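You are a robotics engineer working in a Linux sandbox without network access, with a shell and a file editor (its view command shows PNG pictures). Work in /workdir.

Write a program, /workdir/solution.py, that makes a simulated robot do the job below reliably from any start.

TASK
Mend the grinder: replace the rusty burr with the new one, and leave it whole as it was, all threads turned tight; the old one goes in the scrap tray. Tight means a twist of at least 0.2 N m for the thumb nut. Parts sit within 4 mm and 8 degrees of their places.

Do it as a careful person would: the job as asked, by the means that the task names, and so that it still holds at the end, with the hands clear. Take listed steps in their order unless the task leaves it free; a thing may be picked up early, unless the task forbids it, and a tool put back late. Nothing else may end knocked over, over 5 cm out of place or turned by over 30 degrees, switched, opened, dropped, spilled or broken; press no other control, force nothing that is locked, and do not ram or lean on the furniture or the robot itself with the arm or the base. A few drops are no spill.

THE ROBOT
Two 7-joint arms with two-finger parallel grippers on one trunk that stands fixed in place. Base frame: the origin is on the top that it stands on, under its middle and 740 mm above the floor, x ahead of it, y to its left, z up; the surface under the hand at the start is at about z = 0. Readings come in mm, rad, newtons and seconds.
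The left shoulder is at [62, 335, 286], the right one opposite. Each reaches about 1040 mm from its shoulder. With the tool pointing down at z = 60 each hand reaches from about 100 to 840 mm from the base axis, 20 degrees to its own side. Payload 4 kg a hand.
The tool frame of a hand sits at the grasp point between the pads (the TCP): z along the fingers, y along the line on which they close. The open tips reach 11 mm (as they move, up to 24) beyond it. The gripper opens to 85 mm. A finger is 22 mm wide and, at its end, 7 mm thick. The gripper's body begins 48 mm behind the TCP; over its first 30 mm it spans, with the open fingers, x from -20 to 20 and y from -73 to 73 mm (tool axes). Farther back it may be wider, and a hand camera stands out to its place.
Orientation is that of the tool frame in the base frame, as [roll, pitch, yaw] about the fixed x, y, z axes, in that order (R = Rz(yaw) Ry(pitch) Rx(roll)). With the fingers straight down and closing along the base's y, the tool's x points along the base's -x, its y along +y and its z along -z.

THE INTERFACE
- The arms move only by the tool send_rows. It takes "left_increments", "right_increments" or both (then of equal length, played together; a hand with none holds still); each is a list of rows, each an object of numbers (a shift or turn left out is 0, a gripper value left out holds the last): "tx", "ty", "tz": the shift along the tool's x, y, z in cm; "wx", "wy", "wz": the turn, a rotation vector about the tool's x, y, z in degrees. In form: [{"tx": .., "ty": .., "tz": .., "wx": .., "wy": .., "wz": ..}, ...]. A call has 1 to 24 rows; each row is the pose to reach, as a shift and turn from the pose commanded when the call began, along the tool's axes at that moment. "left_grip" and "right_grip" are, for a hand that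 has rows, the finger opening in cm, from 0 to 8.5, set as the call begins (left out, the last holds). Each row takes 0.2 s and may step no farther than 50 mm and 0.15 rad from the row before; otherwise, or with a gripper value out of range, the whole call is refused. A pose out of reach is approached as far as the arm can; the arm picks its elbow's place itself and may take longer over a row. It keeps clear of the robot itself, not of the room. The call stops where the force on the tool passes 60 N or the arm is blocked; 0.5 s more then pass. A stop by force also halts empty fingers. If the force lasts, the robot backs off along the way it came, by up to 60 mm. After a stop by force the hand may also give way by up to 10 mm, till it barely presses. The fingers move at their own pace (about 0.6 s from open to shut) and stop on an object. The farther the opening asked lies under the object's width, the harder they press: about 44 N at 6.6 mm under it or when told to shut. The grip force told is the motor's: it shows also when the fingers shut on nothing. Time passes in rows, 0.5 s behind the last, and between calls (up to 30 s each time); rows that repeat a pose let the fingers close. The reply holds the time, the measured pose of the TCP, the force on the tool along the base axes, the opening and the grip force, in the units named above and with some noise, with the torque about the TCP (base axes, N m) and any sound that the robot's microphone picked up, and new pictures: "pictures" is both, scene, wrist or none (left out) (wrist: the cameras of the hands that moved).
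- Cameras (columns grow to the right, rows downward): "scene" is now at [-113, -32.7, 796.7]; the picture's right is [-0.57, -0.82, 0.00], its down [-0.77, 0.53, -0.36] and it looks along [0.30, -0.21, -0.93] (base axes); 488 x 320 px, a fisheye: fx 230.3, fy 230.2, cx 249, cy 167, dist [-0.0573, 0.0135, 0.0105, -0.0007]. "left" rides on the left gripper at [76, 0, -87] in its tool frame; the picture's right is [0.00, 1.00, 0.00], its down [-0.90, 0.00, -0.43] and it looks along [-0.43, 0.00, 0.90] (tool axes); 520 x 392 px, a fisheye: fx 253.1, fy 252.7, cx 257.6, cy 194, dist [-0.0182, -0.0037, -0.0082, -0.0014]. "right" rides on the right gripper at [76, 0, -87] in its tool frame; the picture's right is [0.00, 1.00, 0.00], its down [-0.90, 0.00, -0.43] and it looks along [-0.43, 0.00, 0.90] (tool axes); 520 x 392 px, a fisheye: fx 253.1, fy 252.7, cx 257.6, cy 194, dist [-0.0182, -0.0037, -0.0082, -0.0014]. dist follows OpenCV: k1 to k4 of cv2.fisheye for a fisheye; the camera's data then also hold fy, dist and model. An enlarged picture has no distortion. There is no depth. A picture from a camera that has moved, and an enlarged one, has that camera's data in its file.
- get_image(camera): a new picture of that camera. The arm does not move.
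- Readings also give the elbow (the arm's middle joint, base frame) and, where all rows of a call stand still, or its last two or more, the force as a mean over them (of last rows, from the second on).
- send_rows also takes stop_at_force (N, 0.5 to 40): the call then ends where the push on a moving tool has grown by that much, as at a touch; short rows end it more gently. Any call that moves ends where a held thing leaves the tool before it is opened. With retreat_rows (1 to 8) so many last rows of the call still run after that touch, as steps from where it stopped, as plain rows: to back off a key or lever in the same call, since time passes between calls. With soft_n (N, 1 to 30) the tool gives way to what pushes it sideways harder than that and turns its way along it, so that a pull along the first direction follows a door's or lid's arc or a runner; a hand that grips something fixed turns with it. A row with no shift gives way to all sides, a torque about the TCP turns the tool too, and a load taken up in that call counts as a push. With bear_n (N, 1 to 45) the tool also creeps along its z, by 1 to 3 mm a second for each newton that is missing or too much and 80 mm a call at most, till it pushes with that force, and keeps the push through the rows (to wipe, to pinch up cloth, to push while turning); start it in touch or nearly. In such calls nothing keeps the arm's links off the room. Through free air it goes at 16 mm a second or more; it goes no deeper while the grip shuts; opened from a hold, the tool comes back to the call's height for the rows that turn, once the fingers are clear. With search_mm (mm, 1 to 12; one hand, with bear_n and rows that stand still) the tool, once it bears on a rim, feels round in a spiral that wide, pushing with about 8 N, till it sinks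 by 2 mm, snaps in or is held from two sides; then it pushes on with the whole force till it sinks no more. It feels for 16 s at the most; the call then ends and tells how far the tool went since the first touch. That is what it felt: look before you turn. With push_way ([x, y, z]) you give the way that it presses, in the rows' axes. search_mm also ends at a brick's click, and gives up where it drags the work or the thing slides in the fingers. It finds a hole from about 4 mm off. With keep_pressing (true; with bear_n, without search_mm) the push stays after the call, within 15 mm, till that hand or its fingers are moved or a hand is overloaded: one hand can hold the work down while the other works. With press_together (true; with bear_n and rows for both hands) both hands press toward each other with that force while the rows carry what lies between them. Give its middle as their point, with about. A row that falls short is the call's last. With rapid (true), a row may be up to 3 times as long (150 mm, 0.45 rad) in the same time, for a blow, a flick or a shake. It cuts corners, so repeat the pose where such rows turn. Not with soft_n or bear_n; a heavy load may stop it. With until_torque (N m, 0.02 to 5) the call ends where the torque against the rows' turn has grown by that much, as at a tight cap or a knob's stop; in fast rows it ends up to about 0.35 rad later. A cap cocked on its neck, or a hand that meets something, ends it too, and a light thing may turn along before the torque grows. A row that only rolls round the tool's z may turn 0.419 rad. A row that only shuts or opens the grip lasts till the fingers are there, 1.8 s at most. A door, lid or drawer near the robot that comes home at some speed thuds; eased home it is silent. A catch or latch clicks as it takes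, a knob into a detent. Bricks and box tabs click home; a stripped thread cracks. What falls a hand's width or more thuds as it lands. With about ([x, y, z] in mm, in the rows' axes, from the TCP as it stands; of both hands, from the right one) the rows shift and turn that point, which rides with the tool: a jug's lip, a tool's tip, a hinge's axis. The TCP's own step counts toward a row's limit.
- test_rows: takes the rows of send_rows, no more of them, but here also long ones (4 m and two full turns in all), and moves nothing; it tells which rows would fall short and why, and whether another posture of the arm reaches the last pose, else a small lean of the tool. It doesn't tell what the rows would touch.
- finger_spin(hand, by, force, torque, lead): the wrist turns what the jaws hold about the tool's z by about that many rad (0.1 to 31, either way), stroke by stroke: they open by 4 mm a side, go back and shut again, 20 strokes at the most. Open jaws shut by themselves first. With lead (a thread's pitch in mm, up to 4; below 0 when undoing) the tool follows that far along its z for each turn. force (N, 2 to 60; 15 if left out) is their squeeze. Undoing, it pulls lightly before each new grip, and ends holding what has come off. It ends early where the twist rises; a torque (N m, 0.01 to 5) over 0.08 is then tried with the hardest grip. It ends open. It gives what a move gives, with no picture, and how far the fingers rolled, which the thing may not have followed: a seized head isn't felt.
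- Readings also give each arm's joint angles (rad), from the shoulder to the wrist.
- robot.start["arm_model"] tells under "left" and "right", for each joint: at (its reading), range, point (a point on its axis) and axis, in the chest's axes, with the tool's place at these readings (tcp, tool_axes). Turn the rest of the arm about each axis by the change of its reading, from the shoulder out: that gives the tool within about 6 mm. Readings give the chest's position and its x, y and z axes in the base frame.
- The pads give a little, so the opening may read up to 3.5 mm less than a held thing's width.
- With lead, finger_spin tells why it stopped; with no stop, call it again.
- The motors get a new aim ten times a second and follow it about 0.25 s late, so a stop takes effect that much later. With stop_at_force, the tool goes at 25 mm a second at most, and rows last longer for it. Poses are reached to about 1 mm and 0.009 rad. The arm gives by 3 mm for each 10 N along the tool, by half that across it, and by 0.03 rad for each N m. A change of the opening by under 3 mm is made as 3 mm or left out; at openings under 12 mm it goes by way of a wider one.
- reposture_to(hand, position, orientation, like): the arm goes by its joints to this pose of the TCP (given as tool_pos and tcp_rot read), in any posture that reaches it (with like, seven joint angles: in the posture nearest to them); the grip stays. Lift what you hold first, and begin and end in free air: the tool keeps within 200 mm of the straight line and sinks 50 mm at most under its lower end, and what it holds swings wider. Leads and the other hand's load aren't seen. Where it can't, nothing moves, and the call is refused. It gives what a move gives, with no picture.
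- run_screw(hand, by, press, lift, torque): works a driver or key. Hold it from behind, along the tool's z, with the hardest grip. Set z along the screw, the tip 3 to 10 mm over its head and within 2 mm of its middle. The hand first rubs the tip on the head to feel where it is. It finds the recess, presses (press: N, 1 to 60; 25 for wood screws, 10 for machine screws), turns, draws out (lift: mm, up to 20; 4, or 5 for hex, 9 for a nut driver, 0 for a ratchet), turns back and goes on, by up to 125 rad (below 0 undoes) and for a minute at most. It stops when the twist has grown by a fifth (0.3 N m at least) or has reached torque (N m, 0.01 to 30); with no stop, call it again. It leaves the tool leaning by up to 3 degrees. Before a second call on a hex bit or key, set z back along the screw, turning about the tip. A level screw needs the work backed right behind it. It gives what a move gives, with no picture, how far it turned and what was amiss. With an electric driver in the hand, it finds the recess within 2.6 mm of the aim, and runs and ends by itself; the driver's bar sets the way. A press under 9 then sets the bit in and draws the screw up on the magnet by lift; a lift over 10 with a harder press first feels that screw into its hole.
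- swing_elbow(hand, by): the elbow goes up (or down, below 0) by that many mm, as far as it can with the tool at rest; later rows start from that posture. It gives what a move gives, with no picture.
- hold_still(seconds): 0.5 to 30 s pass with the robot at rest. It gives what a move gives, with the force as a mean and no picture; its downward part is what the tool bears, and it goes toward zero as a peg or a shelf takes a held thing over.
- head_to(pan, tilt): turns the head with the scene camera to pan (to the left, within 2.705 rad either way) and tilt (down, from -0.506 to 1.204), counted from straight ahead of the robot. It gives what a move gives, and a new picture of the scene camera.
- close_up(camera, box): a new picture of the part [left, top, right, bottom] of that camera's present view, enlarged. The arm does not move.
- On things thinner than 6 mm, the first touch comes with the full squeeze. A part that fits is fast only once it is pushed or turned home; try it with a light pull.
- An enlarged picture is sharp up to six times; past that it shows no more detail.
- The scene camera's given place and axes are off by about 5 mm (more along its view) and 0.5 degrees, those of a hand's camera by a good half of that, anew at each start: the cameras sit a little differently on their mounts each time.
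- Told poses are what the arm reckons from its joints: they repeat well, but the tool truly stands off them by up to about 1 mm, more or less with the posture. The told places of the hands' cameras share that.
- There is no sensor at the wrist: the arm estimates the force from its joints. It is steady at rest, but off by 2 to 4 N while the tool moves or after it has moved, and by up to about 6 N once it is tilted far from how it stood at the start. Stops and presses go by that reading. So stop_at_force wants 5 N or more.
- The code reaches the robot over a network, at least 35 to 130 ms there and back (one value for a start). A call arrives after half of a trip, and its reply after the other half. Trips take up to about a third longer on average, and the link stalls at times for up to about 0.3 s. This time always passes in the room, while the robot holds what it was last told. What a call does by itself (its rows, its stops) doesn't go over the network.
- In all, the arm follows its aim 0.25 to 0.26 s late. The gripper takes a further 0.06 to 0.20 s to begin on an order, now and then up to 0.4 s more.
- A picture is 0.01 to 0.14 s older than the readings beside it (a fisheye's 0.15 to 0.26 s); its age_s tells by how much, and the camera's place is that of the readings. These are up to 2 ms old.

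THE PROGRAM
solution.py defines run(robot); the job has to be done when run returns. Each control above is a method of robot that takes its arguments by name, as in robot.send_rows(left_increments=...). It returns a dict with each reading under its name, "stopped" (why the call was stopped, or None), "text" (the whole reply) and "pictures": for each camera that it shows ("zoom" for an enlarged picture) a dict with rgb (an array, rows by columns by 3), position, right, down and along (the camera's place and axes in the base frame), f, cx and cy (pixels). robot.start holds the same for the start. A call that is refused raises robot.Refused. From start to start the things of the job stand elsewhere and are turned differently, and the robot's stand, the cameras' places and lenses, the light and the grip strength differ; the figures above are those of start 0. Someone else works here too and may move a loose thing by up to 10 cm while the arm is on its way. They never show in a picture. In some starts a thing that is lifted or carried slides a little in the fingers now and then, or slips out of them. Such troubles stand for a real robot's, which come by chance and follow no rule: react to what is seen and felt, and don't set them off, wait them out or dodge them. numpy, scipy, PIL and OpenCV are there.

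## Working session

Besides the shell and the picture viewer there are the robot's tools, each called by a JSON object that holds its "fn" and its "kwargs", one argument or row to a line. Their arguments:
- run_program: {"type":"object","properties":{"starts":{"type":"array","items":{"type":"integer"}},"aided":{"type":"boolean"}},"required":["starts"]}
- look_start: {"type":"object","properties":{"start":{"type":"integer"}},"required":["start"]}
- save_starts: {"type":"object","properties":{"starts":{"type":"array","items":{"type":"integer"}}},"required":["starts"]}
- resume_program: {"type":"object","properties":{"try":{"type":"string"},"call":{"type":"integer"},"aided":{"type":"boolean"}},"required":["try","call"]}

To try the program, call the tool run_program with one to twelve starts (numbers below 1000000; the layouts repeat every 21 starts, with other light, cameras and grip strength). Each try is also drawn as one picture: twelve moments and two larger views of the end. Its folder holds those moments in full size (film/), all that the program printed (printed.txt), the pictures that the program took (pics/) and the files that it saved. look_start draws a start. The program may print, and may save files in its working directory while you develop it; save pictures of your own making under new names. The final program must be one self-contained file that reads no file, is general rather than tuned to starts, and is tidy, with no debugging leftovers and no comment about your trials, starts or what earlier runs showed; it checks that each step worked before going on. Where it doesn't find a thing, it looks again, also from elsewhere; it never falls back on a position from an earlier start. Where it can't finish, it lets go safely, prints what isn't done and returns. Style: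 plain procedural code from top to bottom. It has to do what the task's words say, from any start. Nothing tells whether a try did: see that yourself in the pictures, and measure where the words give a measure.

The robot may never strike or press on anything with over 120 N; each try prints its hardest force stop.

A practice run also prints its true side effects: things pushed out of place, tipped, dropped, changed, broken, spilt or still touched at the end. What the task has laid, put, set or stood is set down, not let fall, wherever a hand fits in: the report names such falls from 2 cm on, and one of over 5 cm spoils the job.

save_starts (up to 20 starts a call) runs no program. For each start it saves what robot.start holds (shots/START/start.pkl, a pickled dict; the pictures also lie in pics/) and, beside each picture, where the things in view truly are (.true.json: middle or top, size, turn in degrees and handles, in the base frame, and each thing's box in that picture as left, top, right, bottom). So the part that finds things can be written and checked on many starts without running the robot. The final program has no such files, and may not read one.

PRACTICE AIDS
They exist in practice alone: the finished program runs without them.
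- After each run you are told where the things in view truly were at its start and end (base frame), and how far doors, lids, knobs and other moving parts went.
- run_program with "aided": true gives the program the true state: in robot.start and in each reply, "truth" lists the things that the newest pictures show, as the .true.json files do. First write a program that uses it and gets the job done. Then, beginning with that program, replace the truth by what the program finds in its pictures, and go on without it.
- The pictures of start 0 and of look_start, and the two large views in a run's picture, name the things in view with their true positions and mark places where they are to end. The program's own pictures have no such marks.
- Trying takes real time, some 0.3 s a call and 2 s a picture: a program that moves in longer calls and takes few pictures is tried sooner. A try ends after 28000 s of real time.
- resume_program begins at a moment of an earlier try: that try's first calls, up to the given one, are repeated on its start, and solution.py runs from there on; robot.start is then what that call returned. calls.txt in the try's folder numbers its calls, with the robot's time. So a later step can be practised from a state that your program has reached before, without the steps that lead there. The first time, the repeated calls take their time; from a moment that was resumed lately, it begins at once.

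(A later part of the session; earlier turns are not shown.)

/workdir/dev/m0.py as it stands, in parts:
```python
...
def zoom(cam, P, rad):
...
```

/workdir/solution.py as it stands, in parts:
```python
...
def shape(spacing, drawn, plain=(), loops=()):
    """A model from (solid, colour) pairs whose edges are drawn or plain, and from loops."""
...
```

{"fn": "run_program", "kwargs": {
  "starts": [1024,1025,1026,1027,1028,1029,1030,1031,1032,1033,1034,1035]
}}

```text
start 1024: the program ran to its end; ended at 667 s after 416 calls; force stops 0; side effects: none; picture: runs/060_start1024/film.png
truly, at the start (base frame, mm): coffee grinder middle [240.0, -56.0, 88.0], turned -154.0 degrees; new burr middle [367.0, 112.0, 24.0], turned -140.0 degrees; bridge bar middle [241.0, -59.0, 148.0], turned -154.0 degrees; grinder crank middle [203.0, -77.0, 174.0], turned -154.0 degrees; thumb nut middle [241.0, -59.0, 173.0], turned -154.0 degrees; rusty burr middle [241.0, -59.0, 118.0], turned -154.0 degrees; scrap top [209.0, -249.0, 4.0], turned -98.0 degrees; leaflet middle [504.0, -237.0, 133.0], turned -96.0 degrees; scrap tray middle [209.0, -249.0, 13.0], turned -98.0 degrees
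truly, at the end (base frame, mm): coffee grinder middle [240.0, -56.0, 88.0], turned -154.0 degrees; new burr middle [240.0, -59.0, 118.0], turned 179.0 degrees; bridge bar middle [240.0, -59.0, 148.0], turned -154.0 degrees; grinder crank middle [203.0, -77.0, 173.0], turned -154.0 degrees; thumb nut middle [241.0, -59.0, 173.0], turned 37.0 degrees; rusty burr middle [210.0, -249.0, 28.0], turned -149.0 degrees; scrap top [209.0, -249.0, 4.0], turned -98.0 degrees; leaflet middle [504.0, -237.0, 133.0], turned -96.0 degrees; scrap tray middle [209.0, -249.0, 13.0], turned -98.0 degrees
The new burr has slipped out of the fingers.
Done: the new burr is in, the nut is tight and the rusty burr is in the tray.

start 1025: the program ran to its end; ended at 599 s after 349 calls; force stops 0; side effects: none; picture: runs/060_start1025/film.png
truly, at the start (base frame, mm): coffee grinder middle [333.0, 186.0, 88.0], turned -102.0 degrees; new burr middle [227.0, -19.0, 24.0], turned -6.0 degrees; bridge bar middle [337.0, 185.0, 148.0], turned -102.0 degrees; grinder crank middle [328.0, 144.0, 174.0], turned -102.0 degrees; thumb nut middle [337.0, 185.0, 173.0], turned -102.0 degrees; rusty burr middle [337.0, 185.0, 118.0], turned -102.0 degrees; scrap top [405.0, -152.0, 4.0], turned 55.0 degrees; scrap tray middle [405.0, -152.0, 13.0], turned 55.0 degrees; leaflet middle [663.0, -73.0, 133.0], turned -80.0 degrees
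truly, at the end (base frame, mm): coffee grinder middle [333.0, 186.0, 88.0], turned -102.0 degrees; new burr middle [336.0, 186.0, 118.0], turned 42.0 degrees; bridge bar middle [336.0, 185.0, 148.0], turned -102.0 degrees; grinder crank middle [328.0, 144.0, 173.0], turned -102.0 degrees; thumb nut middle [336.0, 185.0, 173.0], turned 121.0 degrees; rusty burr middle [405.0, -152.0, 28.0], turned -133.0 degrees; scrap top [405.0, -152.0, 4.0], turned 55.0 degrees
Done: the new burr is in, the nut is tight and the rusty burr is in the tray.

start 1026: the program ran to its end; ended at 572 s after 348 calls; force stops 0; side effects: none; picture: runs/060_start1026/film.png
truly, at the start (base frame, mm): coffee grinder middle [393.0, 86.0, 88.0], turned -106.0 degrees; new burr middle [124.0, -92.0, 24.0], turned 171.0 degrees; bridge bar middle [397.0, 85.0, 148.0], turned -106.0 degrees; grinder crank middle [385.0, 45.0, 174.0], turned -106.0 degrees; thumb nut middle [397.0, 85.0, 173.0], turned -106.0 degrees; rusty burr middle [397.0, 85.0, 118.0], turned -106.0 degrees; scrap top [404.0, -103.0, 4.0], turned 177.0 degrees; scrap tray middle [404.0, -103.0, 13.0], turned 177.0 degrees; leaflet middle [682.0, -91.0, 133.0], turned -95.0 degrees
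truly, at the end (base frame, mm): coffee grinder middle [394.0, 86.0, 88.0], turned -106.0 degrees; new burr middle [398.0, 85.0, 118.0], turned -153.0 degrees; bridge bar middle [397.0, 85.0, 148.0], turned -106.0 degrees; grinder crank middle [386.0, 45.0, 173.0], turned -105.0 degrees; thumb nut middle [397.0, 85.0, 173.0], turned -110.0 degrees; rusty burr middle [405.0, -103.0, 28.0], turned -130.0 degrees; scrap top [404.0, -103.0, 4.0], turned 177.0 degrees
Done: the new burr is in, the nut is tight and the rusty burr is in the tray.

start 1027: the program ran to its end; ended at 574 s after 352 calls; force stops 0; side effects: none; picture: runs/060_start1027/film.png
truly, at the start (base frame, mm): coffee grinder middle [363.0, 117.0, 88.0], turned -138.0 degrees; new burr middle [194.0, -154.0, 24.0], turned 94.0 degrees; bridge bar middle [365.0, 114.0, 148.0], turned -138.0 degrees; grinder crank middle [334.0, 86.0, 174.0], turned -138.0 degrees; thumb nut middle [365.0, 114.0, 173.0], turned -138.0 degrees; rusty burr middle [365.0, 114.0, 118.0], turned -138.0 degrees; scrap top [370.0, -128.0, 4.0], turned 78.0 degrees; scrap tray middle [370.0, -128.0, 13.0], turned 78.0 degrees; leaflet middle [605.0, -158.0, 133.0], turned -99.0 degrees
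truly, at the end (base frame, mm): coffee grinder middle [363.0, 117.0, 88.0], turned -138.0 degrees; new burr middle [366.0, 115.0, 118.0], turned 138.0 degrees; bridge bar middle [365.0, 115.0, 148.0], turned -138.0 degrees; grinder crank middle [334.0, 87.0, 173.0], turned -139.0 degrees; thumb nut middle [365.0, 114.0, 173.0], turned 120.0 degrees; rusty burr middle [369.0, -128.0, 28.0], turned -169.0 degrees; scrap top [370.0, -128.0, 4.0], turned 78.0 degrees
Done: the new burr is in, the nut is tight and the rusty burr is in the tray.

start 1028: the program ran to its end; ended at 580 s after 342 calls; force stops 0; side effects: none; picture: runs/060_start1028/film.png
truly, at the start (base frame, mm): coffee grinder middle [359.0, 196.0, 88.0], turned -119.0 degrees; new burr middle [336.0, -127.0, 24.0], turned 54.0 degrees; bridge bar middle [362.0, 194.0, 148.0], turned -119.0 degrees; grinder crank middle [342.0, 158.0, 174.0], turned -119.0 degrees; thumb nut middle [362.0, 194.0, 173.0], turned -119.0 degrees; rusty burr middle [362.0, 194.0, 118.0], turned -119.0 degrees; scrap top [215.0, -204.0, 4.0], turned 1.0 degrees; leaflet middle [647.0, -198.0, 133.0], turned -93.0 degrees; scrap tray middle [215.0, -204.0, 13.0], turned 1.0 degrees
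truly, at the end (base frame, mm): coffee grinder middle [359.0, 196.0, 88.0], turned -119.0 degrees; new burr middle [362.0, 195.0, 118.0], turned 89.0 degrees; bridge bar middle [363.0, 195.0, 148.0], turned -119.0 degrees; grinder crank middle [341.0, 158.0, 173.0], turned -119.0 degrees; thumb nut middle [362.0, 194.0, 173.0], turned 133.0 degrees; rusty burr middle [214.0, -205.0, 28.0], turned 174.0 degrees; scrap top [215.0, -204.0, 4.0], turned 1.0 degrees
Done: the new burr is in, the nut is tight and the rusty burr is in the tray.

start 1029: the program ran to its end; ended at 612 s after 358 calls; force stops 0; side effects: none; picture: runs/060_start1029/film.png
truly, at the start (base frame, mm): coffee grinder middle [257.0, 125.0, 88.0], turned -97.0 degrees; new burr middle [398.0, 189.0, 24.0], turned 90.0 degrees; bridge bar middle [260.0, 124.0, 148.0], turned -97.0 degrees; grinder crank middle [255.0, 83.0, 174.0], turned -97.0 degrees; thumb nut middle [260.0, 124.0, 173.0], turned -97.0 degrees; rusty burr middle [260.0, 124.0, 118.0], turned -97.0 degrees; scrap top [319.0, -162.0, 4.0], turned -68.0 degrees; leaflet middle [572.0, -44.0, 133.0], turned -82.0 degrees; scrap tray middle [319.0, -162.0, 13.0], turned -68.0 degrees
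truly, at the end (base frame, mm): coffee grinder middle [257.0, 125.0, 88.0], turned -97.0 degrees; new burr middle [261.0, 125.0, 118.0], turned 71.0 degrees; bridge bar middle [260.0, 124.0, 148.0], turned -98.0 degrees; grinder crank middle [254.0, 83.0, 173.0], turned -98.0 degrees; thumb nut middle [260.0, 124.0, 173.0], turned 154.0 degrees; rusty burr middle [320.0, -162.0, 28.0], turned -111.0 degrees; scrap top [319.0, -162.0, 4.0], turned -68.0 degrees; scrap tray middle [319.0, -162.0, 13.0], turned -68.0 degrees
Done: the new burr is in, the nut is tight and the rusty burr is in the tray.

start 1030: the program ran to its end; ended at 582 s after 346 calls; force stops 0; side effects: none; picture: runs/060_start1030/film.png
truly, at the start (base frame, mm): coffee grinder middle [293.0, -6.0, 88.0], turned 57.0 degrees; new burr middle [404.0, -175.0, 24.0], turned 126.0 degrees; bridge bar middle [290.0, -5.0, 148.0], turned 57.0 degrees; grinder crank middle [313.0, 31.0, 174.0], turned 57.0 degrees; thumb nut middle [290.0, -5.0, 173.0], turned 57.0 degrees; rusty burr middle [290.0, -5.0, 118.0], turned 57.0 degrees; scrap top [552.0, 92.0, 4.0], turned 11.0 degrees; leaflet middle [575.0, 270.0, 133.0], turned -1.0 degrees; scrap tray middle [552.0, 92.0, 13.0], turned 11.0 degrees
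truly, at the end (base frame, mm): coffee grinder middle [293.0, -6.0, 88.0], turned 57.0 degrees; new burr middle [290.0, -4.0, 118.0], turned 120.0 degrees; bridge bar middle [290.0, -4.0, 148.0], turned 57.0 degrees; grinder crank middle [312.0, 31.0, 173.0], turned 58.0 degrees; thumb nut middle [290.0, -4.0, 173.0], turned -91.0 degrees; rusty burr middle [552.0, 95.0, 28.0], turned 78.0 degrees; scrap top [552.0, 92.0, 4.0], turned 11.0 degrees; leaflet middle [575.0, 270.0, 133.0], turned -1.0 degrees
Done: the new burr is in, the nut is tight and the rusty burr is in the tray.

start 1031: the program ran to its end; ended at 605 s after 355 calls; force stops 0; side effects: none; picture: runs/060_start1031/film.png
truly, at the start (base frame, mm): coffee grinder middle [201.0, 109.0, 88.0], turned -85.0 degrees; new burr middle [356.0, 65.0, 24.0], turned 107.0 degrees; bridge bar middle [204.0, 109.0, 148.0], turned -85.0 degrees; grinder crank middle [208.0, 67.0, 174.0], turned -85.0 degrees; thumb nut middle [204.0, 109.0, 173.0], turned -85.0 degrees; rusty burr middle [204.0, 109.0, 118.0], turned -85.0 degrees; scrap top [352.0, -128.0, 4.0], turned -176.0 degrees; scrap tray middle [352.0, -128.0, 13.0], turned -176.0 degrees; leaflet middle [623.0, 19.0, 133.0], turned -80.0 degrees
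truly, at the end (base frame, mm): coffee grinder middle [201.0, 110.0, 88.0], turned -86.0 degrees; new burr middle [204.0, 110.0, 118.0], turned 97.0 degrees; bridge bar middle [203.0, 110.0, 148.0], turned -86.0 degrees; grinder crank middle [206.0, 68.0, 173.0], turned -87.0 degrees; thumb nut middle [204.0, 110.0, 173.0], turned 166.0 degrees; rusty burr middle [352.0, -128.0, 28.0], turned -80.0 degrees; scrap top [352.0, -128.0, 4.0], turned -176.0 degrees
Done: the new burr is in, the nut is tight and the rusty burr is in the tray.

start 1032: the program ran to its end; ended at 587 s after 352 calls; force stops 0; side effects: none; picture: runs/060_start1032/film.png
truly, at the start (base frame, mm): coffee grinder middle [195.0, 154.0, 88.0], turned -113.0 degrees; new burr middle [373.0, 70.0, 24.0], turned -101.0 degrees; bridge bar middle [198.0, 153.0, 148.0], turned -113.0 degrees; grinder crank middle [181.0, 114.0, 174.0], turned -113.0 degrees; thumb nut middle [198.0, 153.0, 173.0], turned -113.0 degrees; rusty burr middle [198.0, 153.0, 118.0], turned -113.0 degrees; scrap top [230.0, -113.0, 4.0], turned 155.0 degrees; leaflet middle [602.0, -153.0, 133.0], turned -81.0 degrees; scrap tray middle [230.0, -113.0, 13.0], turned 155.0 degrees
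truly, at the end (base frame, mm): coffee grinder middle [195.0, 154.0, 88.0], turned -113.0 degrees; new burr middle [198.0, 154.0, 118.0], turned -117.0 degrees; bridge bar middle [198.0, 153.0, 148.0], turned -113.0 degrees; grinder crank middle [181.0, 115.0, 173.0], turned -113.0 degrees; thumb nut middle [198.0, 153.0, 173.0], turned 137.0 degrees; rusty burr middle [228.0, -113.0, 28.0], turned -145.0 degrees; scrap top [230.0, -113.0, 4.0], turned 155.0 degrees
Done: the new burr is in, the nut is tight and the rusty burr is in the tray.

start 1033: the program ran to its end; ended at 587 s after 359 calls; force stops 0; side effects: none; picture: runs/060_start1033/film.png
truly, at the start (base frame, mm): coffee grinder middle [245.0, 115.0, 88.0], turned -81.0 degrees; new burr middle [464.0, 155.0, 24.0], turned -59.0 degrees; bridge bar middle [248.0, 116.0, 148.0], turned -81.0 degrees; grinder crank middle [255.0, 74.0, 174.0], turned -81.0 degrees; thumb nut middle [248.0, 116.0, 173.0], turned -81.0 degrees; rusty burr middle [248.0, 116.0, 118.0], turned -81.0 degrees; scrap top [448.0, 9.0, 4.0], turned 89.0 degrees; scrap tray middle [448.0, 9.0, 13.0], turned 89.0 degrees; leaflet middle [652.0, -109.0, 133.0], turned -98.0 degrees
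truly, at the end (base frame, mm): coffee grinder middle [245.0, 115.0, 88.0], turned -81.0 degrees; new burr middle [248.0, 116.0, 118.0], turned -92.0 degrees; bridge bar middle [248.0, 116.0, 148.0], turned -81.0 degrees; grinder crank middle [254.0, 74.0, 173.0], turned -82.0 degrees; thumb nut middle [248.0, 116.0, 173.0], turned -166.0 degrees; rusty burr middle [448.0, 8.0, 28.0], turned -83.0 degrees; scrap top [448.0, 9.0, 4.0], turned 89.0 degrees
Done: the new burr is in, the nut is tight and the rusty burr is in the tray.

start 1034: the program ran to its end; ended at 569 s after 356 calls; force stops 0; side effects: none; picture: runs/060_start1034/film.png
truly, at the start (base frame, mm): coffee grinder middle [320.0, 172.0, 88.0], turned -43.0 degrees; new burr middle [134.0, 21.0, 24.0], turned -26.0 degrees; bridge bar middle [322.0, 175.0, 148.0], turned -43.0 degrees; grinder crank middle [353.0, 146.0, 174.0], turned -43.0 degrees; thumb nut middle [322.0, 175.0, 173.0], turned -43.0 degrees; rusty burr middle [322.0, 175.0, 118.0], turned -43.0 degrees; scrap top [360.0, -219.0, 4.0], turned -74.0 degrees; leaflet middle [674.0, -103.0, 133.0], turned -86.0 degrees; scrap tray middle [360.0, -219.0, 13.0], turned -74.0 degrees
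truly, at the end (base frame, mm): coffee grinder middle [320.0, 173.0, 88.0], turned -44.0 degrees; new burr middle [322.0, 175.0, 118.0], turned -7.0 degrees; bridge bar middle [323.0, 175.0, 148.0], turned -44.0 degrees; grinder crank middle [352.0, 146.0, 173.0], turned -44.0 degrees; thumb nut middle [322.0, 175.0, 173.0], turned -147.0 degrees; rusty burr middle [361.0, -224.0, 28.0], turned -72.0 degrees; scrap top [360.0, -219.0, 4.0], turned -74.0 degrees; scrap tray middle [360.0, -219.0, 13.0], turned -74.0 degrees
Done: the new burr is in, the nut is tight and the rusty burr is in the tray.

start 1035: the program ran to its end; ended at 799 s after 481 calls; force stops 0; side effects: none; picture: runs/060_start1035/film.png
truly, at the start (base frame, mm): coffee grinder middle [425.0, 228.0, 88.0], turned -106.0 degrees; new burr middle [212.0, 50.0, 24.0], turned -119.0 degrees; bridge bar middle [428.0, 227.0, 148.0], turned -106.0 degrees; grinder crank middle [417.0, 186.0, 174.0], turned -106.0 degrees; thumb nut middle [428.0, 227.0, 173.0], turned -106.0 degrees; rusty burr middle [428.0, 227.0, 118.0], turned -106.0 degrees; scrap top [273.0, -202.0, 4.0], turned -67.0 degrees
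truly, at the end (base frame, mm): coffee grinder middle [425.0, 228.0, 88.0], turned -106.0 degrees; new burr middle [428.0, 227.0, 118.0], turned -89.0 degrees; bridge bar middle [428.0, 226.0, 148.0], turned -105.0 degrees; grinder crank middle [416.0, 187.0, 173.0], turned -106.0 degrees; thumb nut middle [428.0, 227.0, 173.0], turned -157.0 degrees; rusty burr middle [274.0, -202.0, 28.0], turned -135.0 degrees; scrap top [273.0, -202.0, 4.0], turned -67.0 degrees; scrap tray middle [273.0, -202.0, 13.0], turned -67.0 degrees
The nut has slipped out of the fingers.
The nut has slipped out of the fingers.
The nut has slipped out of the fingers.
Done: the new burr is in, the nut is tight and the rusty burr is in the tray.
```

```bash
cd /workdir; python3 - <<'E'
import glob,cv2,numpy as np
ims=[]
for d in sorted(glob.glob('runs/060_*')):
    z=sorted(glob.glob(d+'/pics/*zoom.png'))[-3]
    a=cv2.resize(cv2.imread(z),(200,200))
    f=cv2.imread(sorted(glob.glob(d+'/film/*.png'))[-1]); h,w=f.shape[:2]
    b=cv2.resize(f[int(h*.2):int(h*.85), int(w*.22):int(w*.78)],(260,200))
    im=np.hstack([a,b]); cv2.putText(im,d[-4:],(5,20),0,0.7,(0,255,255),2); ims.append(im)
cv2.imwrite('pics/ends060.png',np.vstack([np.hstack(ims[i:i+3]) for i in range(0,12,3)]))
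E
grep -c slipped runs/058_*/printed.txt runs/060_*/printed.txt | grep -v ":0"; cmp solution.py runs/060_start1035/solution.py && echo "final in place"
```

```text
runs/058_start1018/printed.txt:1
runs/058_start1023/printed.txt:2
runs/060_start1024/printed.txt:1
runs/060_start1035/printed.txt:3
final in place
```

View /workdir/pics/ends060.png

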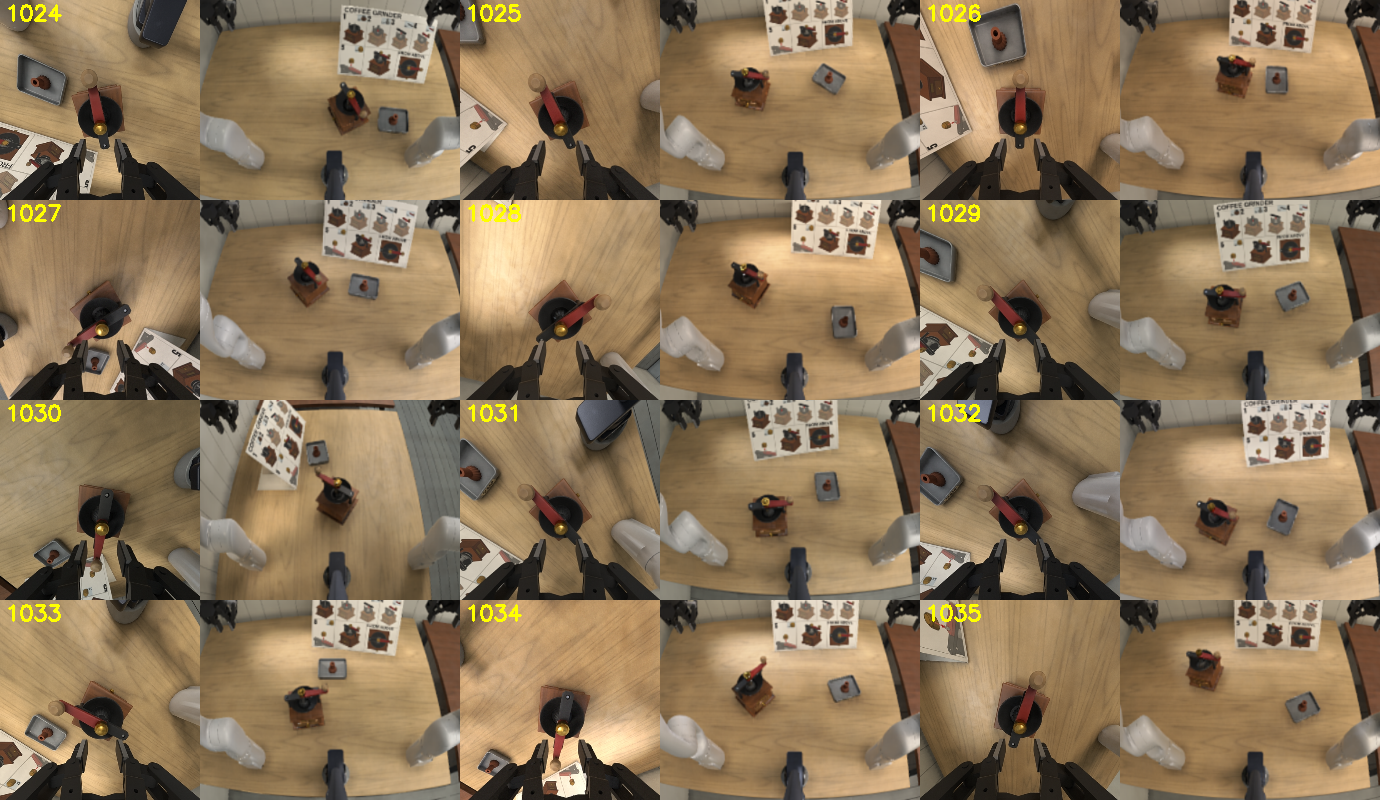

